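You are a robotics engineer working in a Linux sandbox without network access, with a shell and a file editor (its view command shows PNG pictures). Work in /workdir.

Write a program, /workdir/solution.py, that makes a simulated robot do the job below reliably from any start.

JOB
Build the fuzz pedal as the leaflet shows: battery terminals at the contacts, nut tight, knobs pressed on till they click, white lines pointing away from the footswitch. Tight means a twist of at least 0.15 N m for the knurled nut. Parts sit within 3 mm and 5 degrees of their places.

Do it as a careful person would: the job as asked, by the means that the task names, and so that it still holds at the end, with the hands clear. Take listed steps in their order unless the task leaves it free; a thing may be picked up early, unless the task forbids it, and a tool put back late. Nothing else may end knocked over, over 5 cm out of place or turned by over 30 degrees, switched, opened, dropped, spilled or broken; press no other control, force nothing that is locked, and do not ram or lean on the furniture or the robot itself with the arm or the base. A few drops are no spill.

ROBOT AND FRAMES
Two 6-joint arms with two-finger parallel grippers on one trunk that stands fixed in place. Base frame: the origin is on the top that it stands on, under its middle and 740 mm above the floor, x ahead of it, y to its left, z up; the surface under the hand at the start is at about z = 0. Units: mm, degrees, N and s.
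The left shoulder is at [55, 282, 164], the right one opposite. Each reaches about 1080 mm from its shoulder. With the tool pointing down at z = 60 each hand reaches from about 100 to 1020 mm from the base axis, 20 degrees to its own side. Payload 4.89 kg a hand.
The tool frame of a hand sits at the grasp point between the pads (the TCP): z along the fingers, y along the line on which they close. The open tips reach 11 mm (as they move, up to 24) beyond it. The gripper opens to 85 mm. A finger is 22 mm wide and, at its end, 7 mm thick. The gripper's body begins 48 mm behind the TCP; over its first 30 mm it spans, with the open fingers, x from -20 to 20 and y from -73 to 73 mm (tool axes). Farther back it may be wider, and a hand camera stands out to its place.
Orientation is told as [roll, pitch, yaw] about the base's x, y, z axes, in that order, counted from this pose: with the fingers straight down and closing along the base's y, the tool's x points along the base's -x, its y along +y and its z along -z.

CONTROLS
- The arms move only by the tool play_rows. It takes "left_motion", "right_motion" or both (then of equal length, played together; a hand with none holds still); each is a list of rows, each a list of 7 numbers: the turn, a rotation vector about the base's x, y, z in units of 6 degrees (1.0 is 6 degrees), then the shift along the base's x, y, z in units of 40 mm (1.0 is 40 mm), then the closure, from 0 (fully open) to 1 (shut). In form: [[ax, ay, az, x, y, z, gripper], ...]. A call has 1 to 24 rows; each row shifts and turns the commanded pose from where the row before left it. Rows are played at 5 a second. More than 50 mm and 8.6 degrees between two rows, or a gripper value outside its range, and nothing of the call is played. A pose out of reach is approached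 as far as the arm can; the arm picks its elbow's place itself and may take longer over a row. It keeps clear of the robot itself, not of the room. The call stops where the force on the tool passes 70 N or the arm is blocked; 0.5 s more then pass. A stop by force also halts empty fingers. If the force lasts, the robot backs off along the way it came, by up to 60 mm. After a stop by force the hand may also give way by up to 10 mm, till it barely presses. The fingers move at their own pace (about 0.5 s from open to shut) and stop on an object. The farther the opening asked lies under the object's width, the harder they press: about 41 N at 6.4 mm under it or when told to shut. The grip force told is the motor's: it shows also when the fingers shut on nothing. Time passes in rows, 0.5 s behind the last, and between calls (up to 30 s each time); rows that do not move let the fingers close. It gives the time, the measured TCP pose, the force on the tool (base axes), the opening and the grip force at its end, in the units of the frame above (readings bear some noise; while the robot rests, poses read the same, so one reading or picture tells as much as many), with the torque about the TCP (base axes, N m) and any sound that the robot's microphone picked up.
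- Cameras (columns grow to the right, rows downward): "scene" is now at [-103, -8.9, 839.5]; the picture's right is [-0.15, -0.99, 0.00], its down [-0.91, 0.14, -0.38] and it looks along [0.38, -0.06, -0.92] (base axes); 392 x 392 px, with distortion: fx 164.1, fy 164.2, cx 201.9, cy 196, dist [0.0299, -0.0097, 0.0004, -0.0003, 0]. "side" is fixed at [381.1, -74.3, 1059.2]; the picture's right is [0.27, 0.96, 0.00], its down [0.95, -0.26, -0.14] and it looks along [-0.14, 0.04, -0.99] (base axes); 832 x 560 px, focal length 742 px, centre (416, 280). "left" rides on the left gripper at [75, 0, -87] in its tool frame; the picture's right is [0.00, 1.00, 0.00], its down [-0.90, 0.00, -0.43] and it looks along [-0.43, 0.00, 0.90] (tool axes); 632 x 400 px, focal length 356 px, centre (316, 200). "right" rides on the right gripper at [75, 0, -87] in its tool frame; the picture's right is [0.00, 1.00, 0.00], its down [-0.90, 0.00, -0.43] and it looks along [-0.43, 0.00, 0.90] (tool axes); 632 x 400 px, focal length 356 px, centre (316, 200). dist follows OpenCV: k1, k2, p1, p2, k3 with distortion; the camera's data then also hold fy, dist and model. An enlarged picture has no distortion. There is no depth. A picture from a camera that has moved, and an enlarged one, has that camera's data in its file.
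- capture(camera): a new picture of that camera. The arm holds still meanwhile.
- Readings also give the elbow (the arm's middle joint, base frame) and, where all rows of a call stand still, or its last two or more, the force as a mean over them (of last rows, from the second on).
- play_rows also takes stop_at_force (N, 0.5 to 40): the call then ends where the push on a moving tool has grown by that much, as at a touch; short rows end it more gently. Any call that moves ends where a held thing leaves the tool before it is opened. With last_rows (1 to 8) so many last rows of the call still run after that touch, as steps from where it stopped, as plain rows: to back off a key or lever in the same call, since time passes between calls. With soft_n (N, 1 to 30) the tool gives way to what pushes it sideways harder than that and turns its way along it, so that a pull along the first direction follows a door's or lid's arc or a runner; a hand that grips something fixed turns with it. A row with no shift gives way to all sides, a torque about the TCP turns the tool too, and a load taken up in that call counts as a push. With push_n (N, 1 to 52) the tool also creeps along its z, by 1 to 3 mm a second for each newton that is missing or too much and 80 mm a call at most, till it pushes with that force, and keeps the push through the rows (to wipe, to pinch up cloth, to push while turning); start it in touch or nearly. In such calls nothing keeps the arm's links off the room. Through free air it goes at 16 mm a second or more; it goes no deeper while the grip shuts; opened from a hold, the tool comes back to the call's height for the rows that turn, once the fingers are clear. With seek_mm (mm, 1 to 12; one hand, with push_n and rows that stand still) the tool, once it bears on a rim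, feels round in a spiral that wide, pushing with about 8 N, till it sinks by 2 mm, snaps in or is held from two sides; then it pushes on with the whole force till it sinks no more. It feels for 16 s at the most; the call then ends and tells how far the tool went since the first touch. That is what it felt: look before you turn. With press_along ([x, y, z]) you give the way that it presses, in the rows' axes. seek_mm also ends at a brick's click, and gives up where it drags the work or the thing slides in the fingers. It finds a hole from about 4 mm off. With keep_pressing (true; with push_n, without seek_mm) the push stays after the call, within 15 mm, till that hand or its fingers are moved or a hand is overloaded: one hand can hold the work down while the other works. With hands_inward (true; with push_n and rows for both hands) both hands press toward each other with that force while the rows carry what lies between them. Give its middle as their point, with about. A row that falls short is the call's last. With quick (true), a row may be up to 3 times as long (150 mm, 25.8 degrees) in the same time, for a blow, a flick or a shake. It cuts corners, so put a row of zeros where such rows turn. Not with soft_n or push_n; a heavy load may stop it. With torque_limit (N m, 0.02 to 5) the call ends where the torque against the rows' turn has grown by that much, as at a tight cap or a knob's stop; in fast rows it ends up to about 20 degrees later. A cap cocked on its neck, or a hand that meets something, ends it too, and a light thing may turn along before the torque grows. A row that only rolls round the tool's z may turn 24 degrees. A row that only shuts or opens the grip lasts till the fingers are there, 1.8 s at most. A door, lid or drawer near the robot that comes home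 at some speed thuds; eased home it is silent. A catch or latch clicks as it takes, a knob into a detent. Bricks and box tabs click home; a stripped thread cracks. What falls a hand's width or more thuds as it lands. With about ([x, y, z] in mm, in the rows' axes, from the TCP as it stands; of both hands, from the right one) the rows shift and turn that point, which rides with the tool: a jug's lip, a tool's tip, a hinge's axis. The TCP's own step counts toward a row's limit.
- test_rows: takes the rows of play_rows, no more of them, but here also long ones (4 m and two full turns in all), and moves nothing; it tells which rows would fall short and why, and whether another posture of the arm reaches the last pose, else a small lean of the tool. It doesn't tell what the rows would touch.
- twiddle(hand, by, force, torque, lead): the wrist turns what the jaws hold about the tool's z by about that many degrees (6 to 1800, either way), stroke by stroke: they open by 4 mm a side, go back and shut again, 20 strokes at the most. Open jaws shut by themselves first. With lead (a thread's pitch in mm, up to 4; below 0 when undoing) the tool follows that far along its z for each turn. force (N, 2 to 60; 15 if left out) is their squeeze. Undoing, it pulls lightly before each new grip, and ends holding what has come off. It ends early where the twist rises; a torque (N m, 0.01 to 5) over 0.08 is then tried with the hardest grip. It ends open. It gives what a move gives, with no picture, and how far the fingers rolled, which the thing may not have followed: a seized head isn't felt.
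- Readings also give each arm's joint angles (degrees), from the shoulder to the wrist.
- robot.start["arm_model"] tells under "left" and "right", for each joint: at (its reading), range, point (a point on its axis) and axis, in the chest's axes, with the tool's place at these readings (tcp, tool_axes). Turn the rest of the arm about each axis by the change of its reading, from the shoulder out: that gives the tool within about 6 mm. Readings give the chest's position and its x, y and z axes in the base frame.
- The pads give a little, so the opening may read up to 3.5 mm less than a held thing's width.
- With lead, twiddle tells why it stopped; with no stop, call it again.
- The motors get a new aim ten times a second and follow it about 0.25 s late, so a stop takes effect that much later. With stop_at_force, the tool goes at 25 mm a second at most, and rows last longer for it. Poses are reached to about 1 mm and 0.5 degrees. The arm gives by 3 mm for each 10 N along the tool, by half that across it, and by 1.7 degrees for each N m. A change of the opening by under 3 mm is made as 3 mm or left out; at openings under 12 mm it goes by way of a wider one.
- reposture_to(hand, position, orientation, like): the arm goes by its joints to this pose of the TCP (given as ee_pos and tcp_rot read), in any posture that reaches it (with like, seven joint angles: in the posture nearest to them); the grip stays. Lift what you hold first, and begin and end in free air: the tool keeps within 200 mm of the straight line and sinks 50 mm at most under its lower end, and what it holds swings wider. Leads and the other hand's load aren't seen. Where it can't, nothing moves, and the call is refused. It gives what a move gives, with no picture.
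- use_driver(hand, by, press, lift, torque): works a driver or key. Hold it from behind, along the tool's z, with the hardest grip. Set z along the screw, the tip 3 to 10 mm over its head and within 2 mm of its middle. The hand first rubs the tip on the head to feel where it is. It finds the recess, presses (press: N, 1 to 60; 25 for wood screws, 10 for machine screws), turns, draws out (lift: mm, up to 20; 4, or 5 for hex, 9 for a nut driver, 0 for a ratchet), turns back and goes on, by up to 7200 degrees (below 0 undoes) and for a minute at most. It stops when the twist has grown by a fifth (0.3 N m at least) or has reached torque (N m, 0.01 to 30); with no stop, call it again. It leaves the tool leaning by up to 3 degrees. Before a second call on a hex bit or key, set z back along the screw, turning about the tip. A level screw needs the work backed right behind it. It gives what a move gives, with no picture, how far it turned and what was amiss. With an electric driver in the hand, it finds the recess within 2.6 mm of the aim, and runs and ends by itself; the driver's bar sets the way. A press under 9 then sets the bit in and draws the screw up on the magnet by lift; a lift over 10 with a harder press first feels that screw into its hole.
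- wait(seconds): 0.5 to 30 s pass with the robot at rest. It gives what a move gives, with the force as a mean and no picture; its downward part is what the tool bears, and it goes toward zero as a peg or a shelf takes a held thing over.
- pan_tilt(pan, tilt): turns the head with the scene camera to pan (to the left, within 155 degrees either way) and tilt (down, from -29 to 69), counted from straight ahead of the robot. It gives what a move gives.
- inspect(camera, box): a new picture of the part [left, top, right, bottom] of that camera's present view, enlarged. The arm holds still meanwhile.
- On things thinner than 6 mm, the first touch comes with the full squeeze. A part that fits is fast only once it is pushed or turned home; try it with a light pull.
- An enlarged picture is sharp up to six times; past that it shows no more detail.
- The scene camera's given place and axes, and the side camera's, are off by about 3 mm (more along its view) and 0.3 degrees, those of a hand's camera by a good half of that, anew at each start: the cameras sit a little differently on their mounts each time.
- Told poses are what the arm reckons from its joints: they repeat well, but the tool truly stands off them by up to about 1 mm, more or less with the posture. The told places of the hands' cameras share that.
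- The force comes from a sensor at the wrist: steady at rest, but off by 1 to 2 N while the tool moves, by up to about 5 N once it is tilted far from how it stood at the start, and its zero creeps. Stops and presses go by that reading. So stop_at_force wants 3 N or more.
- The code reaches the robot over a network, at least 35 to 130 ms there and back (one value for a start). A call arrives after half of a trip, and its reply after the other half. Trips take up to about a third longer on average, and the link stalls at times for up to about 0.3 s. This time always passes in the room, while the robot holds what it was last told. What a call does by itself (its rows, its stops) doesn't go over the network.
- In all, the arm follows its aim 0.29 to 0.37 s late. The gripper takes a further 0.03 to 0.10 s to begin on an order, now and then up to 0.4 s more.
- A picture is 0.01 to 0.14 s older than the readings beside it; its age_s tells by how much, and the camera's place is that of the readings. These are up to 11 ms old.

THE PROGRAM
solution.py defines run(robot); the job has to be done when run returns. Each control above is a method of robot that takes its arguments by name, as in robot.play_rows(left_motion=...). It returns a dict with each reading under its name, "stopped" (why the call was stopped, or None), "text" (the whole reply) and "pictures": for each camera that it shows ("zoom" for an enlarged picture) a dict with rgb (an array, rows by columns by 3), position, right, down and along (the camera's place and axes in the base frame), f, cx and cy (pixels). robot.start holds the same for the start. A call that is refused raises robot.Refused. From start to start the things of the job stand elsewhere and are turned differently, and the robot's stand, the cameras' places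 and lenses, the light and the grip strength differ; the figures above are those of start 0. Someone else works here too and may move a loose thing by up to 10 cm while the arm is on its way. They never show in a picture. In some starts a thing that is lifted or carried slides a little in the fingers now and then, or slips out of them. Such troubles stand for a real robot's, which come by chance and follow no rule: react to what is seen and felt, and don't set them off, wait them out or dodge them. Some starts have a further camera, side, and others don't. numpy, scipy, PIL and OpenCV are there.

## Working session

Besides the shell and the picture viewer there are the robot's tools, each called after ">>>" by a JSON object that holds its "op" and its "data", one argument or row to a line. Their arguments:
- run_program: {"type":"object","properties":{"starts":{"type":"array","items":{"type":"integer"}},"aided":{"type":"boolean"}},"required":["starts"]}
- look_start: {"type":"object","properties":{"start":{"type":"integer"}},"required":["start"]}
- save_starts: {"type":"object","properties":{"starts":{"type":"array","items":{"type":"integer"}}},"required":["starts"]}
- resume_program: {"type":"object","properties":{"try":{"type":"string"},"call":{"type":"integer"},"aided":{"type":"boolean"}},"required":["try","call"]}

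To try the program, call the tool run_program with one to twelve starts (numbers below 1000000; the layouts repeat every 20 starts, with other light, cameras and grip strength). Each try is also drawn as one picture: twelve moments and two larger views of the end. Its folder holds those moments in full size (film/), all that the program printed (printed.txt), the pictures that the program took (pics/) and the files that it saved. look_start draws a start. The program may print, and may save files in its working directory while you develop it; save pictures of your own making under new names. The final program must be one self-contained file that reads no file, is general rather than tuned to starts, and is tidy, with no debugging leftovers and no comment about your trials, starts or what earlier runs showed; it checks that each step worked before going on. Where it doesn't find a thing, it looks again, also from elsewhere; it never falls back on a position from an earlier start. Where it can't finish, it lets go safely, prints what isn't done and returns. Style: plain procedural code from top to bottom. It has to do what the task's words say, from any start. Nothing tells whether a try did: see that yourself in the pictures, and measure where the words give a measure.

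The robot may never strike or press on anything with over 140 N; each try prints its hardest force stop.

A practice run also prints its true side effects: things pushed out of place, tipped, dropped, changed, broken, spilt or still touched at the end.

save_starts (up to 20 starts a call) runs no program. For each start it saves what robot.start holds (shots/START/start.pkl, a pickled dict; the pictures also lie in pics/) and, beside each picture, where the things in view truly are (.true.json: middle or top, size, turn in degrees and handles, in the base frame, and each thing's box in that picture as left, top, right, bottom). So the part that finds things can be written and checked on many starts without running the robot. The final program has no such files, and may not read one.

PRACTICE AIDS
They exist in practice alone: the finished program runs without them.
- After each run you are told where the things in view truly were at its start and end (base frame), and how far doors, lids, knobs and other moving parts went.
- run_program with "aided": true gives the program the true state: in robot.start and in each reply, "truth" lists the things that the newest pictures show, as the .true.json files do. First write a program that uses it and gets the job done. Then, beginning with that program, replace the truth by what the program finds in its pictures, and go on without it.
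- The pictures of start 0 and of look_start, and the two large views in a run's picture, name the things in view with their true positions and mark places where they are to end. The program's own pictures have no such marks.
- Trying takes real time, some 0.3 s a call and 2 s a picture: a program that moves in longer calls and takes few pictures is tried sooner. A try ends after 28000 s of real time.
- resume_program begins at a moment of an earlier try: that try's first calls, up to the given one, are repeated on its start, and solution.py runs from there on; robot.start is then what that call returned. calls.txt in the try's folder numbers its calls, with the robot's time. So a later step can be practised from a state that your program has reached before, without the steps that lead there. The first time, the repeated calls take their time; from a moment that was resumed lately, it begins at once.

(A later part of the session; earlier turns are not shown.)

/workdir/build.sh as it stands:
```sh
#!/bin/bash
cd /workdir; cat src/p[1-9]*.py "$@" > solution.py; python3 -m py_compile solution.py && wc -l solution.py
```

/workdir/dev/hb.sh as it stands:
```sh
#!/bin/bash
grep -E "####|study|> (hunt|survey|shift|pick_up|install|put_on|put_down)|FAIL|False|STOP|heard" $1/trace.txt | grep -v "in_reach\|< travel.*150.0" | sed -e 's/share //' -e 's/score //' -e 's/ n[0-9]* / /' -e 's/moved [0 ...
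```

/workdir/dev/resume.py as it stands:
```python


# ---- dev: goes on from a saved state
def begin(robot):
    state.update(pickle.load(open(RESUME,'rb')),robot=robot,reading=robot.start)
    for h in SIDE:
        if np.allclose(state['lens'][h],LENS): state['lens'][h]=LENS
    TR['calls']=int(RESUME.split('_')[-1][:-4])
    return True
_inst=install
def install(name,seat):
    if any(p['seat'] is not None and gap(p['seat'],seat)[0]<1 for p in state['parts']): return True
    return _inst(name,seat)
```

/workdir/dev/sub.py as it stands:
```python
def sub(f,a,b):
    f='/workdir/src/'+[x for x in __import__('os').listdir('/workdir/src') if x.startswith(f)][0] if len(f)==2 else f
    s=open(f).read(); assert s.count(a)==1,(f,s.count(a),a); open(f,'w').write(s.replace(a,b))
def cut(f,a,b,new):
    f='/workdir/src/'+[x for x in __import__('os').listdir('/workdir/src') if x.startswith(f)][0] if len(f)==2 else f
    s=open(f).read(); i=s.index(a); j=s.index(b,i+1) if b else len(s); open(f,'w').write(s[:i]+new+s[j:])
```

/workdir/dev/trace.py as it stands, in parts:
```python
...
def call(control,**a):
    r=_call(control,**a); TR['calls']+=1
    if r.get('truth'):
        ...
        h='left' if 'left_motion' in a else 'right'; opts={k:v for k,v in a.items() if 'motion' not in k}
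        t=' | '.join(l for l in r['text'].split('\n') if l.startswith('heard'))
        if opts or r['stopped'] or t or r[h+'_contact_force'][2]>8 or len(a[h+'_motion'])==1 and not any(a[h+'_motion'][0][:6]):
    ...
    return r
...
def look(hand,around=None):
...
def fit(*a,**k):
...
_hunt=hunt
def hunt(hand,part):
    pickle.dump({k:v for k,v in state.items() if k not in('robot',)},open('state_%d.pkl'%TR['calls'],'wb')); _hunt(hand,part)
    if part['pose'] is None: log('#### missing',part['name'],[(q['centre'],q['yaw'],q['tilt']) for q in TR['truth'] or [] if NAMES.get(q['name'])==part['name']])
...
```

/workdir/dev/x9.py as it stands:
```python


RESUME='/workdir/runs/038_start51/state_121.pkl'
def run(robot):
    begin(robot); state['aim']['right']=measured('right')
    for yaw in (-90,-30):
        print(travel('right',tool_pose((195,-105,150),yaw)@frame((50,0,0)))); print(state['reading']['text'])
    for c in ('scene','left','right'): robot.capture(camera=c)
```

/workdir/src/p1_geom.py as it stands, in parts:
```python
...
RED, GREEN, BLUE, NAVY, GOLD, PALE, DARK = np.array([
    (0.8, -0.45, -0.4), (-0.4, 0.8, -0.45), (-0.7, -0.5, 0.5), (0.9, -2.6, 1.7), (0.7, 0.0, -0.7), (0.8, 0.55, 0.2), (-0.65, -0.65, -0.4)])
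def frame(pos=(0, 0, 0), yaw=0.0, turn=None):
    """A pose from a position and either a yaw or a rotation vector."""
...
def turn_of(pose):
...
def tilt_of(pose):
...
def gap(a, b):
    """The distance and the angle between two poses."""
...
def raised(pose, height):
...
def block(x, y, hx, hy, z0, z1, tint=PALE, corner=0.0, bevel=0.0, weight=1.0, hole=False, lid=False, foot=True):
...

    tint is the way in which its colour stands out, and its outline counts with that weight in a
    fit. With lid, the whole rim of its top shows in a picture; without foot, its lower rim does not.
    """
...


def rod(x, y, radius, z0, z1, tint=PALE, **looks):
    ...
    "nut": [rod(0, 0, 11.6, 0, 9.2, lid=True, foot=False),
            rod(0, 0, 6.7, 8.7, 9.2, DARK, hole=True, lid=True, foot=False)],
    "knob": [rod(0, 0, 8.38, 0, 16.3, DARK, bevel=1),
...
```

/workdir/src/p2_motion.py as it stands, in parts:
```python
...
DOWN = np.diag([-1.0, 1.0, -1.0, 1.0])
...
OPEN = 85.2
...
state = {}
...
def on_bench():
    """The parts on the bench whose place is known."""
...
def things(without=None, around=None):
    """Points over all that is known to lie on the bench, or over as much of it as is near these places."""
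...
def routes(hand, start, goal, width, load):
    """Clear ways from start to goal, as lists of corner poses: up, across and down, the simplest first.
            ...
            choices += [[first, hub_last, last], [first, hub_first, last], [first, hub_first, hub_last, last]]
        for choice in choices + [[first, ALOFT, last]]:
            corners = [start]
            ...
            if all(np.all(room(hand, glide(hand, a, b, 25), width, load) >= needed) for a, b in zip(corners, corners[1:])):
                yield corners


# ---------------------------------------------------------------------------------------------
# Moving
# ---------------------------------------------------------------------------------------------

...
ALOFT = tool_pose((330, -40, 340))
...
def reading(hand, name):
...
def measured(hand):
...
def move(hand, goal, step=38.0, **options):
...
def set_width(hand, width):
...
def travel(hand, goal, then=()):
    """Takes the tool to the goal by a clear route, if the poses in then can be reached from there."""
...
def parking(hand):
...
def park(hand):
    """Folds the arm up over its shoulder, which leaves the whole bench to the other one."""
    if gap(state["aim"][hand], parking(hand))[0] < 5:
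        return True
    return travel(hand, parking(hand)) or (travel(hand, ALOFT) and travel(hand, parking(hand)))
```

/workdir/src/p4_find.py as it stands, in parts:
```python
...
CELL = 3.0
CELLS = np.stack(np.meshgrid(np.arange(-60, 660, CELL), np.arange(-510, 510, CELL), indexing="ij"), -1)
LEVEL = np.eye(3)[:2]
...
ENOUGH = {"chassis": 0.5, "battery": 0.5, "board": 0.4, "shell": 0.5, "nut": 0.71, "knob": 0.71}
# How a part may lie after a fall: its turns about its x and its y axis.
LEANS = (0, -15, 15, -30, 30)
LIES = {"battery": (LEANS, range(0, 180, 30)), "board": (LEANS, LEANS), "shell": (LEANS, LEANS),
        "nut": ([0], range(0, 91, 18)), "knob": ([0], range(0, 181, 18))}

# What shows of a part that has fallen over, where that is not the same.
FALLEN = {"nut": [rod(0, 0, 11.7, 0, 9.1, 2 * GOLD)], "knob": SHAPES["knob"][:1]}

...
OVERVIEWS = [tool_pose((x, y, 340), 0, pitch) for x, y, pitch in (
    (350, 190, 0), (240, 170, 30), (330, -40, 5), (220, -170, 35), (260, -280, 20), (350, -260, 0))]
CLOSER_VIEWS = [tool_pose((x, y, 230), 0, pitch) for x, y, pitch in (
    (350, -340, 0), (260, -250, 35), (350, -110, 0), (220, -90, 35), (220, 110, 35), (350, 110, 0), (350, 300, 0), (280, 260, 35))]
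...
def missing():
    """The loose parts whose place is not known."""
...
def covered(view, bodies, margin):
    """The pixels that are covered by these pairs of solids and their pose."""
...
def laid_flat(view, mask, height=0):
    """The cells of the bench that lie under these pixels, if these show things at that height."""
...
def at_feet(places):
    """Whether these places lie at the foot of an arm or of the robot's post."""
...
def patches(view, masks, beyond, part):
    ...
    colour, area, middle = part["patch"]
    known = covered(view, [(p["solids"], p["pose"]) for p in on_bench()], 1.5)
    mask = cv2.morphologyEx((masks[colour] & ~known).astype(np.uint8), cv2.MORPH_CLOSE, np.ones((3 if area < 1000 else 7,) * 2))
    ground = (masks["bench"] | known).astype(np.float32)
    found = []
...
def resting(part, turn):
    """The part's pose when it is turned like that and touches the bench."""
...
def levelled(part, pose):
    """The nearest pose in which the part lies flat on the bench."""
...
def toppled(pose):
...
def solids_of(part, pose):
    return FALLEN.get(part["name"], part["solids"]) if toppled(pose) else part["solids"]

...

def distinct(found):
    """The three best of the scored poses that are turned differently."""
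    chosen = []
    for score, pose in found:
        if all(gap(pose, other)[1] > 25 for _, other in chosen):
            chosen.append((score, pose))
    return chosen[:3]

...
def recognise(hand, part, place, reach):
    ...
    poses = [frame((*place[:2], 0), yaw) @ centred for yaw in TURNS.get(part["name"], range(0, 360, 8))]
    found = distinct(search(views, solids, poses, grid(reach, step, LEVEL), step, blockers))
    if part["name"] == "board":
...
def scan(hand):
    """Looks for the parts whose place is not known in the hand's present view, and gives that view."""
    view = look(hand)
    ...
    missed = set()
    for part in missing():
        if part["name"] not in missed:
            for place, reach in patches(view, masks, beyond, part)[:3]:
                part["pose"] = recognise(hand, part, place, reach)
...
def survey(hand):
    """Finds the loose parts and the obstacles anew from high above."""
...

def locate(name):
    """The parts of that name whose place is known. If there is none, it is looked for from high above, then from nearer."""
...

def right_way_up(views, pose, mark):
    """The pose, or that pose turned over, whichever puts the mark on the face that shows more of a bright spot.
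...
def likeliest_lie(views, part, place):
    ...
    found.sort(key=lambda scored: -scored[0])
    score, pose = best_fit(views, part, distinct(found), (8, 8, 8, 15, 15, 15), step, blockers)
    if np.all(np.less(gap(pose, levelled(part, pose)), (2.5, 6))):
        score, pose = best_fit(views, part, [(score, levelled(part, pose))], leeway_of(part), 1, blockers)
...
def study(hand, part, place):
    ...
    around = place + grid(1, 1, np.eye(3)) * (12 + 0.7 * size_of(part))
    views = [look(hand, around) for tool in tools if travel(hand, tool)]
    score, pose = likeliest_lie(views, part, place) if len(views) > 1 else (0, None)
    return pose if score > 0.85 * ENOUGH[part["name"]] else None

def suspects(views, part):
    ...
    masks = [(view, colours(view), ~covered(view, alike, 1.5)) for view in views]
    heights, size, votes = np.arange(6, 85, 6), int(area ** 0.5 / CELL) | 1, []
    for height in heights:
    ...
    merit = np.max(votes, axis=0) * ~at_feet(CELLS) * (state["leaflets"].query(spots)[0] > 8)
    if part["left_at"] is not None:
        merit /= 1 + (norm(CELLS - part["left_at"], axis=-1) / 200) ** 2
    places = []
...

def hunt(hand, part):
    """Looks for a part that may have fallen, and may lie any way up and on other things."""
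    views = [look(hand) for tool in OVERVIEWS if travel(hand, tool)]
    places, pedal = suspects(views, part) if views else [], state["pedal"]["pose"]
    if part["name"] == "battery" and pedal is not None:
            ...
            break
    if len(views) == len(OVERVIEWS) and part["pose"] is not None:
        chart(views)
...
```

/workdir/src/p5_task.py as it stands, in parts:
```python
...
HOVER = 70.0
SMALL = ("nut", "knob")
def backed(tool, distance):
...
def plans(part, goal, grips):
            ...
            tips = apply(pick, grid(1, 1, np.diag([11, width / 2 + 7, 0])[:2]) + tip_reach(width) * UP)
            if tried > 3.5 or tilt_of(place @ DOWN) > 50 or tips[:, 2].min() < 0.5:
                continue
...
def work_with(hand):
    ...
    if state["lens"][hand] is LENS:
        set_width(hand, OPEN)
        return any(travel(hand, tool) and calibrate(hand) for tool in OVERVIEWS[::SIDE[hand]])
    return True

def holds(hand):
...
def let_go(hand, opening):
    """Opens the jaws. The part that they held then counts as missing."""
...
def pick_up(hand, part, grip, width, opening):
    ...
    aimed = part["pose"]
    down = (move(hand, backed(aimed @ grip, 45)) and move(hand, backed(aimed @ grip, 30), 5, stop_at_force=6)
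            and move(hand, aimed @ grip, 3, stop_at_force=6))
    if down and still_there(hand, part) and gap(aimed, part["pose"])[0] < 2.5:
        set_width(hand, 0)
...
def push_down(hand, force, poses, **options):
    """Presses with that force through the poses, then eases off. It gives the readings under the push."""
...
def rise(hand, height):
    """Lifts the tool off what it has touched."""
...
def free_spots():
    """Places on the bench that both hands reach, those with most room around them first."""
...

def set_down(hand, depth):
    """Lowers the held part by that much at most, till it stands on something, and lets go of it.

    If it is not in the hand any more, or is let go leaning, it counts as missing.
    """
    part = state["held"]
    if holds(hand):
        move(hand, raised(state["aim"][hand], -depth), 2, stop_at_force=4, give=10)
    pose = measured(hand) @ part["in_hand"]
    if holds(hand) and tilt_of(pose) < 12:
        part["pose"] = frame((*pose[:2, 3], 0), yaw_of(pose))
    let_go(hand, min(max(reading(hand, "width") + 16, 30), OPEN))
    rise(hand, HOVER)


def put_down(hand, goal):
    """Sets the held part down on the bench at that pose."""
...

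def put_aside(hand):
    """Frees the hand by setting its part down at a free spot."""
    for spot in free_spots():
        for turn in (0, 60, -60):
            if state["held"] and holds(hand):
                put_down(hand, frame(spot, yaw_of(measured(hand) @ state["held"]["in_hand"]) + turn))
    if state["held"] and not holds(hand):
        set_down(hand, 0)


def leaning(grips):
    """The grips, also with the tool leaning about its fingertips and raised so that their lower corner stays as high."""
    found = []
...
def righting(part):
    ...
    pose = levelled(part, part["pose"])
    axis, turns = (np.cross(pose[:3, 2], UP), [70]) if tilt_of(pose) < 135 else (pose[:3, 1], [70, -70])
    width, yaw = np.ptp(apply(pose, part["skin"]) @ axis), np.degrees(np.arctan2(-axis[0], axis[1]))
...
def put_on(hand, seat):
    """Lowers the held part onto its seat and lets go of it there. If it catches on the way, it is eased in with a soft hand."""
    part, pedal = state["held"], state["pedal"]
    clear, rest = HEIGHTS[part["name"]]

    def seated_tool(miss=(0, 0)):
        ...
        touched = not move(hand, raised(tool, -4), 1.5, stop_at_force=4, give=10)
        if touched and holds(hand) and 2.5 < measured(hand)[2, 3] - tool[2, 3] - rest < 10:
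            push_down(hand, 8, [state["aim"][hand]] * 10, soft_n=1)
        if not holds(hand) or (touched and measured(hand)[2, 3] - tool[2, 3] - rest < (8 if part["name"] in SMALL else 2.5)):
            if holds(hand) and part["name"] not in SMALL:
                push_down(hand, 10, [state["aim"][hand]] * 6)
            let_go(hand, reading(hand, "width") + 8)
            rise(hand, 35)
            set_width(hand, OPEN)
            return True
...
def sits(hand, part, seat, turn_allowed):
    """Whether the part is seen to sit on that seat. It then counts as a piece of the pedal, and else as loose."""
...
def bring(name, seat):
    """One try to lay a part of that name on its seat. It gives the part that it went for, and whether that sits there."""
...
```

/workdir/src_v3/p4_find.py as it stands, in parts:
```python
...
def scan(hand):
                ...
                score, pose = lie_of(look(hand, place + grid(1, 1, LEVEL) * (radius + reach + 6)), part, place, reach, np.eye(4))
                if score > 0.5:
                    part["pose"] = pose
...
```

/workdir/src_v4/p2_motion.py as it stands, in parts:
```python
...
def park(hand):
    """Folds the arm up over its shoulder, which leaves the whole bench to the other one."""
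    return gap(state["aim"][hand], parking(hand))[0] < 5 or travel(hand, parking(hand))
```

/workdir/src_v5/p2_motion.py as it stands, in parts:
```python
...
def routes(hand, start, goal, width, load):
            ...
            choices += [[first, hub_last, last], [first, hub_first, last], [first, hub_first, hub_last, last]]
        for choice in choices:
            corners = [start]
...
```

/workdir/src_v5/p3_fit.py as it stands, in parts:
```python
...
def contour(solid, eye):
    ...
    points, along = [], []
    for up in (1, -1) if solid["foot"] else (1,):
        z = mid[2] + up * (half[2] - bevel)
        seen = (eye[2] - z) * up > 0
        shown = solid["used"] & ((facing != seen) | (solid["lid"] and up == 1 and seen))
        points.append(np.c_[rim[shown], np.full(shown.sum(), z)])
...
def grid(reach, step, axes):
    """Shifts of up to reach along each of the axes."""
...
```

```bash
cd /workdir; cat > /tmp/e7.py <<'EOF'
exec(open('dev/sub.py').read())
sub('p2','for choice in choices + [[first, ALOFT, last]]:','for choice in choices:')
sub('p2','''                yield corners

''','''                yield corners
    if start is not ALOFT and goal is not ALOFT:
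        for onward, upward in zip(routes(hand, ALOFT, goal, width, load), routes(hand, start, ALOFT, width, load)):
            yield upward + onward[1:]

''')
sub('p2','''    if gap(state["aim"][hand], parking(hand))[0] < 5:
        return True
    return travel(hand, parking(hand)) or (travel(hand, ALOFT) and travel(hand, parking(hand)))''','''    return gap(state["aim"][hand], parking(hand))[0] < 5 or travel(hand, parking(hand))''')
# finding
sub('p4','LEANS = (0, -15, 15, -30, 30)','LEANS = range(-45, 46, 15)')
sub('p4','''"battery": (LEANS, range(0, 180, 30))''','''"battery": (LEANS[1:-1], range(0, 180, 30))''')
sub('p4','''def distinct(found):
    """The three best of the scored poses that are turned differently."""''','''def distinct(found, count):
    """So many of the best scored poses that are turned differently."""''')
sub('p4','return chosen[:3]','return chosen[:count]')
sub('p4','''    for score, pose in found:
        if all(gap(pose, other)[1] > 25 for _, other in chosen):''','''    for score, pose in found:
        if len(chosen) < count and all(gap(pose, other)[1] > 25 for _, other in chosen):''')
sub('p4','return chosen[:count]','return chosen')
sub('p4','grid(reach, step, LEVEL), step, blockers))','grid(reach, step, LEVEL), step, blockers), 3)')
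sub('p4','distinct(found), (8, 8, 8','distinct(found, 6), (8, 8, 8')
sub('p4','(2.5, 6))):','(4.5, 4))):')
sub('p4','score > 0.85 * ENOUGH[part["name"]]','score > 0.5')
sub('p4','''        if part["name"] not in missed:
''','''        if part["name"] not in missed and part["left_at"] is None:
''')
sub('p4','''    """Looks for the parts whose place is not known in the hand's present view, and gives that view."""''','''    """Looks in the hand's present view for the missing parts that were never handled, and gives that view."""''')
cut('p4','    heights, size, votes = np.arange(6, 85','    if part["left_at"] is not None:\n        merit','''    from_leaflets = state["leaflets"].query(np.dstack([CELLS, np.zeros(CELLS.shape[:2])]))[0]
    heights, size, votes = np.arange(6, 85, 6), int(area ** 0.5 / CELL) | 1, []
    for height in heights:
        seen = sum(laid_flat(view, mask["any"], height) for view, mask, _ in masks)
        share = sum(laid_flat(view, mask[colour] & unknown, height) for view, mask, unknown in masks) / (seen + 0.7)
        share *= from_leaflets > 4 + 0.6 * height
        votes.append(cv2.blur(share, (size, size)) - 2.4 * cv2.blur(share, (3 * size, 3 * size)))
    spots = np.dstack([CELLS, heights[np.argmax(votes, axis=0)]])
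    merit = np.max(votes, axis=0) * ~at_feet(CELLS) * np.all(np.abs(CELLS - (280, 0)) < (310, 480), axis=-1)
''')
sub('p4','''    views = [look(hand) for tool in OVERVIEWS if travel(hand, tool)]
''','''    set_width(hand, OPEN)
    views = [look(hand) for tool in OVERVIEWS if travel(hand, tool)]
''')
# task
sub('p5','tilt_of(place @ DOWN) > 50','tilt_of(place @ DOWN) > 56')
sub('p5','''    down = (move(hand, backed(aimed @ grip, 45)) and move(hand, backed(aimed @ grip, 30), 5, stop_at_force=6)
            and move(hand, aimed @ grip, 3, stop_at_force=6))
    if down and still_there''','''    if move(hand, backed(aimed @ grip, 45)) and move(hand, backed(aimed @ grip, 30), 5, stop_at_force=6):
        if not move(hand, aimed @ grip, 3, stop_at_force=6):
            move(hand, backed(state["aim"][hand], 1))
    if gap(state["aim"][hand], aimed @ grip)[0] < 5 and still_there''')
cut('p5','def set_down(hand, depth):','def put_down','''def set_down(hand, depth):
    """Lowers the held part by that much at most, till it stands on something, and lets go of it.

    If it is not in the hand any more, or is let go leaning, it counts as missing.
    """
    part = state["held"]
    if holds(hand):
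        move(hand, raised(state["aim"][hand], -depth), 2, stop_at_force=4, give=10)
    pose = measured(hand) @ part["in_hand"]
    if holds(hand) and np.all(np.less(gap(pose, levelled(part, pose)), (6, 13))):
        part["pose"] = levelled(part, pose)
    let_go(hand, min(max(reading(hand, "width") + 16, 30), OPEN))
    rise(hand, HOVER)


''')
cut('p5','def put_aside(hand):','def leaning','''def put_aside(hand):
    """Frees the hand by setting its part down at a free spot."""
    part = state["held"]
    for spot, turn in product(free_spots(), (0, 60, -60)):
        if state["held"] and holds(hand):
            lie = levelled(part, measured(hand) @ part["in_hand"])
            put_down(hand, frame(spot, turn) @ resting(part, turn_of(lie)))
    if state["held"] and not holds(hand):
        set_down(hand, 0)


''')
sub('p5','(pose[:3, 1], [70, -70])','(pose[:3, 1], [80, -80])')
sub('p5','''        if touched and holds(hand) and 2.5 < measured(hand)[2, 3] - tool[2, 3] - rest < 10:
            push_down(hand, 8, [state["aim"][hand]] * 10, soft_n=1)
        if not holds(hand) or (touched and measured(hand)[2, 3] - tool[2, 3] - rest < (8 if part["name"] in SMALL else 2.5)):''','''        if touched and holds(hand) and 2.5 < measured(hand)[2, 3] - tool[2, 3] - rest < 10:
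            push_down(hand, 8, [state["aim"][hand]] * 10, soft_n=1)
        above = measured(hand)[2, 3] - tool[2, 3] - rest
        if part["name"] == "nut" and holds(hand) and above < -3:
            part["in_hand"] = part["in_hand"] @ frame((0, 0, 9.2), turn=(0, 180, 0))
            rise(hand, clear + 6)
            return False
        if not holds(hand) or (touched and above < (8 if part["name"] in SMALL else 2.5)):''')
sub('p5','''    """Lowers the held part onto its seat and lets go of it there. If it catches on the way, it is eased in with a soft hand."""''','''    """Lowers the held part onto its seat and lets go of it there. If it catches on the way, it is eased in with a soft hand.

    A nut that slides past the start of its thread is upside down.
    """''')
cut('p5','def install(','def begin','''def available(name):
    """The parts of that name whose place is known, after a search for any that has been lost."""
    for part in missing():
        if part["name"] == name and part["left_at"] is not None:
            hunt(state["hand"], part)
    if not locate(name):
        hunt(state["hand"], next(part for part in missing() if part["name"] == name))
    return known(name)


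def install(name, seat):
    """Brings a part of that name onto its seat and fastens it. A try that fails is followed by a new look and another."""
    for _ in range(15):
        if state["held"] or not available(name) or not locate("chassis") or not locate(name):
            return False
        part, placed_well = bring(name, seat)
        if placed_well:
            fasten = {"nut": tighten, "knob": press_on}.get(name)
            return fasten is None or (fasten(state["hand"], part, seat)
                                      and sits(state["hand"], part, seat, 180 if name == "nut" else 5))
        if part["pose"] is None and part["left_at"] is None:
            survey(state["hand"])
    return False


''')
cut('p4','def locate(name):','def right_way_up','''def known(name):
    return [part for part in on_bench() if part["name"] == name]


def locate(name):
    """The parts of that name whose place is known. If there is none, it is looked for from high above, then from nearer."""
    if not known(name):
        survey(state["hand"])
    for tool in CLOSER_VIEWS:
        if not known(name) and travel(state["hand"], tool):
            scan(state["hand"])
    return known(name)


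''')
sub('p4','''    known = covered(view, [(p["solids"], p["pose"]) for p in on_bench()], 1.5)
    mask = cv2.morphologyEx((masks[colour] & ~known)''','''    taken = covered(view, [(p["solids"], p["pose"]) for p in on_bench()], 1.5)
    mask = cv2.morphologyEx((masks[colour] & ~taken)''')
sub('p4','(masks["bench"] | known)','(masks["bench"] | taken)')
sub('p5','''    for part in missing():
        if part["name"] == name and part["left_at"] is not None:''','''    for part in missing():
        if part["name"] == name and part["left_at"] is not None:''')
EOF
python3 /tmp/e7.py; python3 /tmp/t7.py | head -10; timeout 560 python3 dev/plan.py $(seq 0 19)
```

```text
(np.float64(10.661592616044913), 50.0) (np.float64(28.05415430576619), 50.0)
(np.float64(46.0), 50.0) [array([  45., -180.,  705.]), array([ 330., -260.,  705.]), array([330., -40., 340.]), array([178.,  10., 140.])] 0.44587087631225586
   [array([  45., -180.,  705.]), array([ 330., -260.,  705.]), array([330., -40., 340.])]
   [array([330., -40., 340.]), array([178.,  10., 140.])]
(np.float64(46.0), 50.0) [array([  45., -180.,  705.]), array([ 330., -260.,  705.]), array([330., -40., 340.]), array([178.,  10., 140.])] 0.440781831741333
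   [array([  45., -180.,  705.]), array([ 330., -260.,  705.]), array([330., -40., 340.])]
   [array([330., -40., 340.]), array([178.,  10., 140.])]
(np.float64(46.0), 50.0) [array([  45., -180.,  705.]), array([ 330., -260.,  705.]), array([330., -40., 340.]), array([178.,  10., 140.])] 0.4240391254425049
   [array([  45., -180.,  705.]), array([ 330., -260.,  705.]), array([330., -40., 340.])]
   [array([330., -40., 340.]), array([178.,  10., 140.])]
0 ped(277,-37,-10) battery:8l board:9l shell:6l nut:26l turn29 knob:17l knob:20l knob:41l
1 ped(217,-62,-146) battery:6l board:9l shell:9l nut:32l turn29 knob:18l knob:40l knob:21l
2 ped(449,113,-160) battery:8l board:9l shell:12l nut:32l turn29 knob:16l knob:20l knob:40l
3 ped(415,-68,-79) battery:7l board:10l shell:6l nut:15r turn29 knob:41l knob:40l knob:19l
4 ped(187,-138,135) battery:4l board:5l shell:6l nut:16l turn29 knob:21l knob:20l knob:20l
5 ped(181,0,84) battery:4r board:8l shell:12l nut:31l turn29 knob:20l knob:18l knob:40l
6 ped(362,-55,-116) battery:8l board:11l shell:6l nut:30l turn29 knob:42l knob:41l knob:34l
7 ped(393,-126,-78) battery:7l board:9l shell:9l nut:30l turn29 knob:14l knob:40l knob:40l
8 ped(257,-87,57) battery:7l board:7l shell:0!(6,-125,-119) shift 37 nut:31l turn29 knob:21l knob:20l knob:20l
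9 ped(149,-253,-88) battery:4l board:4l shell:6l nut:3l turn24 knob:20l knob:20l knob:21l
10 ped(232,-97,-31) battery:6l board:10l shell:6l nut:15l turn29 knob:22l knob:40l knob:41l
11 ped(197,38,15) battery:3r board:9l shell:12l nut:21l turn29 knob:42l knob:41l knob:40l
12 ped(441,14,58) battery:4r board:9l shell:9l nut:28l turn29 knob:21l knob:40l knob:none
13 ped(228,43,64) battery:5r board:10r shell:6l nut:29l turn29 knob:20l knob:20l knob:21l
14 ped(348,-74,178) battery:7l board:9l shell:5r nut:32l turn29 knob:3l knob:43l knob:32l
15 ped(157,-196,2) battery:0!(225,276,-169) shift 72 board:6l shell:6l nut:14l turn29 knob:20l knob:21l knob:22l
16 ped(132,-28,-25) battery:2r board:9l shell:0!(337,-276,-157) shift 156 nut:16l turn29 knob:40l knob:20l knob:41l
17 ped(142,-110,-4) battery:1l board:5l shell:3l nut:16l turn29 knob:20l knob:20l knob:21l
18 ped(333,55,72) battery:7l board:10l shell:8l nut:30l turn29 knob:40l knob:44l knob:40l
19 ped(176,137,72) battery:7l board:11l shell:2l nut:29l turn29 knob:21l knob:41l knob:40l
```

```bash
cd /workdir; cat > /tmp/e8.py <<'EOF'
exec(open('dev/sub.py').read())
sub('p3','''    for up in (1, -1) if solid["foot"] else (1,):''','''    near = 1 if eye[2] > mid[2] else -1
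    for up in (near, -near) if solid["foot"] else (near,):''')
sub('p3','(solid["lid"] and up == 1 and seen)','(solid["lid"] and seen)')
sub('p1','rod(0, 0, 6.7, 8.7, 9.2, DARK','rod(0, 0, 6.7, 0, 9.2, DARK')
sub('p1','''    fit. With lid, the whole rim of its top shows in a picture; without foot, its lower rim does not.''','''    fit. With lid, the whole rim of its near end shows in a picture; without foot, that of its far end does not.''')
sub('p4','''FALLEN.get(part["name"], part["solids"]) if toppled(pose) else part["solids"]''','''SIDEWAYS.get(part["name"], part["solids"]) if abs(pose[2, 2]) < 0.7 else part["solids"]''')
sub('p4','''# What shows of a part that has fallen over, where that is not the same.
FALLEN =''','''# What shows of the round parts when they lie on their side.
SIDEWAYS =''')
sub('p4','def hunt(hand, part):','def hunt(hand, part, tools):')
sub('p4','''    """Looks for a part that may have fallen, and may lie any way up and on other things."""''','''    """Looks from these tool poses for a part that may have fallen, and may lie any way up and on other things."""''')
sub('p4','for tool in OVERVIEWS if travel(hand, tool)]','for tool in tools if travel(hand, tool)]')
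sub('p4','''    if len(views) == len(OVERVIEWS) and part["pose"] is not None:''','''    if len(views) >= len(OVERVIEWS) and part["pose"] is not None:''')
sub('p5','''            hunt(state["hand"], part)
''','''            hunt(state["hand"], part, OVERVIEWS)
''')
sub('p5','''if part["name"] == name))
''','''if part["name"] == name), OVERVIEWS + CLOSER_VIEWS)
''')
T='/workdir/dev/trace.py'
sub(T,'def hunt(hand,part):','def hunt(hand,part,tools):')
sub(T,'_hunt(hand,part)','_hunt(hand,part,tools)')
sub(T,"if l.startswith('heard'))","if l.startswith('heard') or 'leant' in l)")
EOF
python3 /tmp/e8.py; grep -n FALLEN src/*.py; printf "\nRESUME='/workdir/runs/038_start51/state_690.pkl'\nSTEPS=STEPS[:4]\n" > dev/x9.py; ./build.sh dev/trace.py dev/resume.py dev/x9.py
```

```text
1683 solution.py
```

>>> {"op": "resume_program", "data": {
  "try": "038_start51",
  "call": 690,
  "aided": true
}}

```text
start 51: the program ran to its end; ended at 1241 s after 272 calls; force stops 1, the hardest at 70 N; side effects: none; picture: runs/040_start51/film.png
truly, at the start (base frame, mm): pedal chassis middle [197.0, 38.0, 29.0], turned 16.0 degrees; block battery middle [51.0, 213.0, 9.0], turned -162.0 degrees; circuit board middle [411.0, 146.0, 15.0], turned 25.0 degrees; pedal shell middle [402.0, 28.0, 16.0], turned -5.0 degrees; knurled nut middle [422.0, 243.0, 5.0], turned -66.0 degrees; pointer knob middle [320.0, -133.0, 8.0], turned 1.0 degrees; pointer knob middle [289.0, -90.0, 8.0], turned -162.0 degrees; pointer knob middle [280.0, -21.0, 8.0], turned 173.0 degrees; pedal leaflet middle [581.0, 88.0, 133.0], turned -85.0 degrees; pickup cover middle [378.0, 470.0, 10.0], turned -87.0 degrees; steel pole middle [293.0, 410.0, 17.0], turned -90.0 degrees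; steel pole middle [293.0, 440.0, 17.0], turned -90.0 degrees; steel pole middle [293.0, 470.0, 17.0], turned -90.0 degrees; pickup leaflet middle [627.0, 660.0, 133.0], turned -90.0 degrees; steel pole middle [293.0, 500.0, 17.0], turned -90.0 degrees; steel pole middle [293.0, 530.0, 17.0], turned -90.0 degrees
truly, at the end (base frame, mm): pedal chassis middle [198.0, 39.0, 29.0], turned 16.0 degrees; block battery middle [192.0, 58.0, 15.0], turned 17.0 degrees; circuit board middle [192.0, 58.0, 40.0], turned 17.0 degrees; pedal shell middle [198.0, 38.0, 22.0], turned 16.0 degrees; knurled nut middle [209.0, 2.0, 43.0], turned 124.0 degrees; pointer knob middle [320.0, -133.0, 8.0], turned 1.0 degrees; pointer knob middle [289.0, -90.0, 8.0], turned -162.0 degrees; pointer knob middle [280.0, -21.0, 8.0], turned 173.0 degrees; pedal leaflet middle [581.0, 88.0, 133.0], turned -85.0 degrees; board rest middle [302.0, 146.0, 8.0], turned -88.0 degrees
The pedal is built.
nut past placed -91
calls 962 clock 1241 cpu 25 real 463
```

```bash
cd /workdir && dev/hb.sh runs/040_start51 | head -80 && wc -l src/*.py
```

```text
690 > install nut (0.0 -38.0 38.6|0.0 t0.0) t=847
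690 > hunt right nut [6] t=847
729 study nut [264. 78. 6.] 0.99 (264.1 77.5 -0.0|30.0 t0.0) v007 v012 cpu 6 err [ 0.1 0.5 -0.5] -18.0 tt180
729 > pick_up right nut (0.0 0.0 25.6|-60.0 t0.0) 23.5 43.5 t=886
740 > put_on right (0.0 -38.0 38.6|0.0 t0.0) t=907
750 . r 19 stop=4 (207.6 2.0 72.9|-43.9 t0.1) F [0.6, 1.0, 0.8] Tz 0.02 w 23.1 32.7 STOP row 12 (right hand): the force on the tool cha
753 < put_on = False
753 > put_down right (390.0 30.0 9.2|16.2 t0.0) t=919
756 . r 12 stop=4 (389.3 30.6 25.1|-43.8 t0.3) F [0.4, 1.6, 1.8] Tz 0.03 w 23.1 33.3 STOP row 11 (right hand): the force on the tool ch
758 > shift_part nut 16.319388056701342 t=926
758 > pick_up right nut (10.0 0.0 -19.0|-0.0 t25.0) 23.182113640784777 43.18211364078478 t=926
769 > put_down right (390.0 -60.0 13.0|106.3 t80.0) t=940
772 . r 12 stop=4 (385.8 -45.0 26.5|106.5 t55.2) F [-1.0, 0.2, 2.6] Tz 0.27 w 23.1 33.4 STOP row 12 (right hand): the force on the tool
774 > shift_part nut 16.319388056701342 t=950
774 > pick_up right nut (16.6 0.0 14.6|0.0 t65.0) 23.18211364078479 43.18211364078479 t=950
785 > put_down right (391.8 -65.3 4.0|106.4 t20.0) t=963
788 . r 12 stop=4 (389.5 -55.7 25.7|108.5 t44.8) F [-0.1, -0.5, 2.7] Tz 0.12 w 24.1 32.8 STOP row 10 (right hand): the force on the too
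790 > hunt right nut [6] t=971
824 study nut [390. -66. 12.] 0.98 (389.9 -66.5 -0.0|150.0 t0.0) v032 v036 cpu 7 err [-0.1 0.5 -0.5] -129.0 tt0
824 > pick_up right nut (0.0 0.0 25.6|-60.0 t0.0) 23.5 43.5 t=999
835 > put_on right (0.0 -38.0 38.6|0.0 t0.0) t=1018
845 . r 19 stop=4 (208.2 1.1 70.7|-43.9 t0.5) F [-0.2, 1.2, 1.9] Tz 0.01 w 23.8 32.8 STOP row 15 (right hand): the force on the tool ch
920 . r 24 push=23 pres=[0, 0, -1] torq=0.1 (209.7 2.7 71.8|-12.3 t0.4) F [0.9, 1.4, 2.2] Tz 0.01 w 17.5 0.1 STOP row 21 (right hand): 
941 . r 2 (208.4 3.1 74.1|46.3 t0.4) F [0.1, 1.5, 1.1] Tz 0.01 w 13.5 0.1 STOP row 2 (right hand): the held thing left the tool; the co
944 . r 7 (208.5 2.4 71.9|92.9 t0.4) F [-1.5, 1.3, 1.3] Tz 0.02 w 15.5 1.5 STOP row 7 (right hand): the force on the tool passed its li
953 . r 2 (209.2 2.7 74.5|46.1 t0.2) F [-0.7, 0.3, 1.3] Tz 0.0 w 12.5 0.1 STOP row 2 (right hand): the held thing left the tool; the co
  140 src/p1_geom.py
  276 src/p2_motion.py
  227 src/p3_fit.py
  399 src/p4_find.py
  537 src/p5_task.py
 1579 total
```

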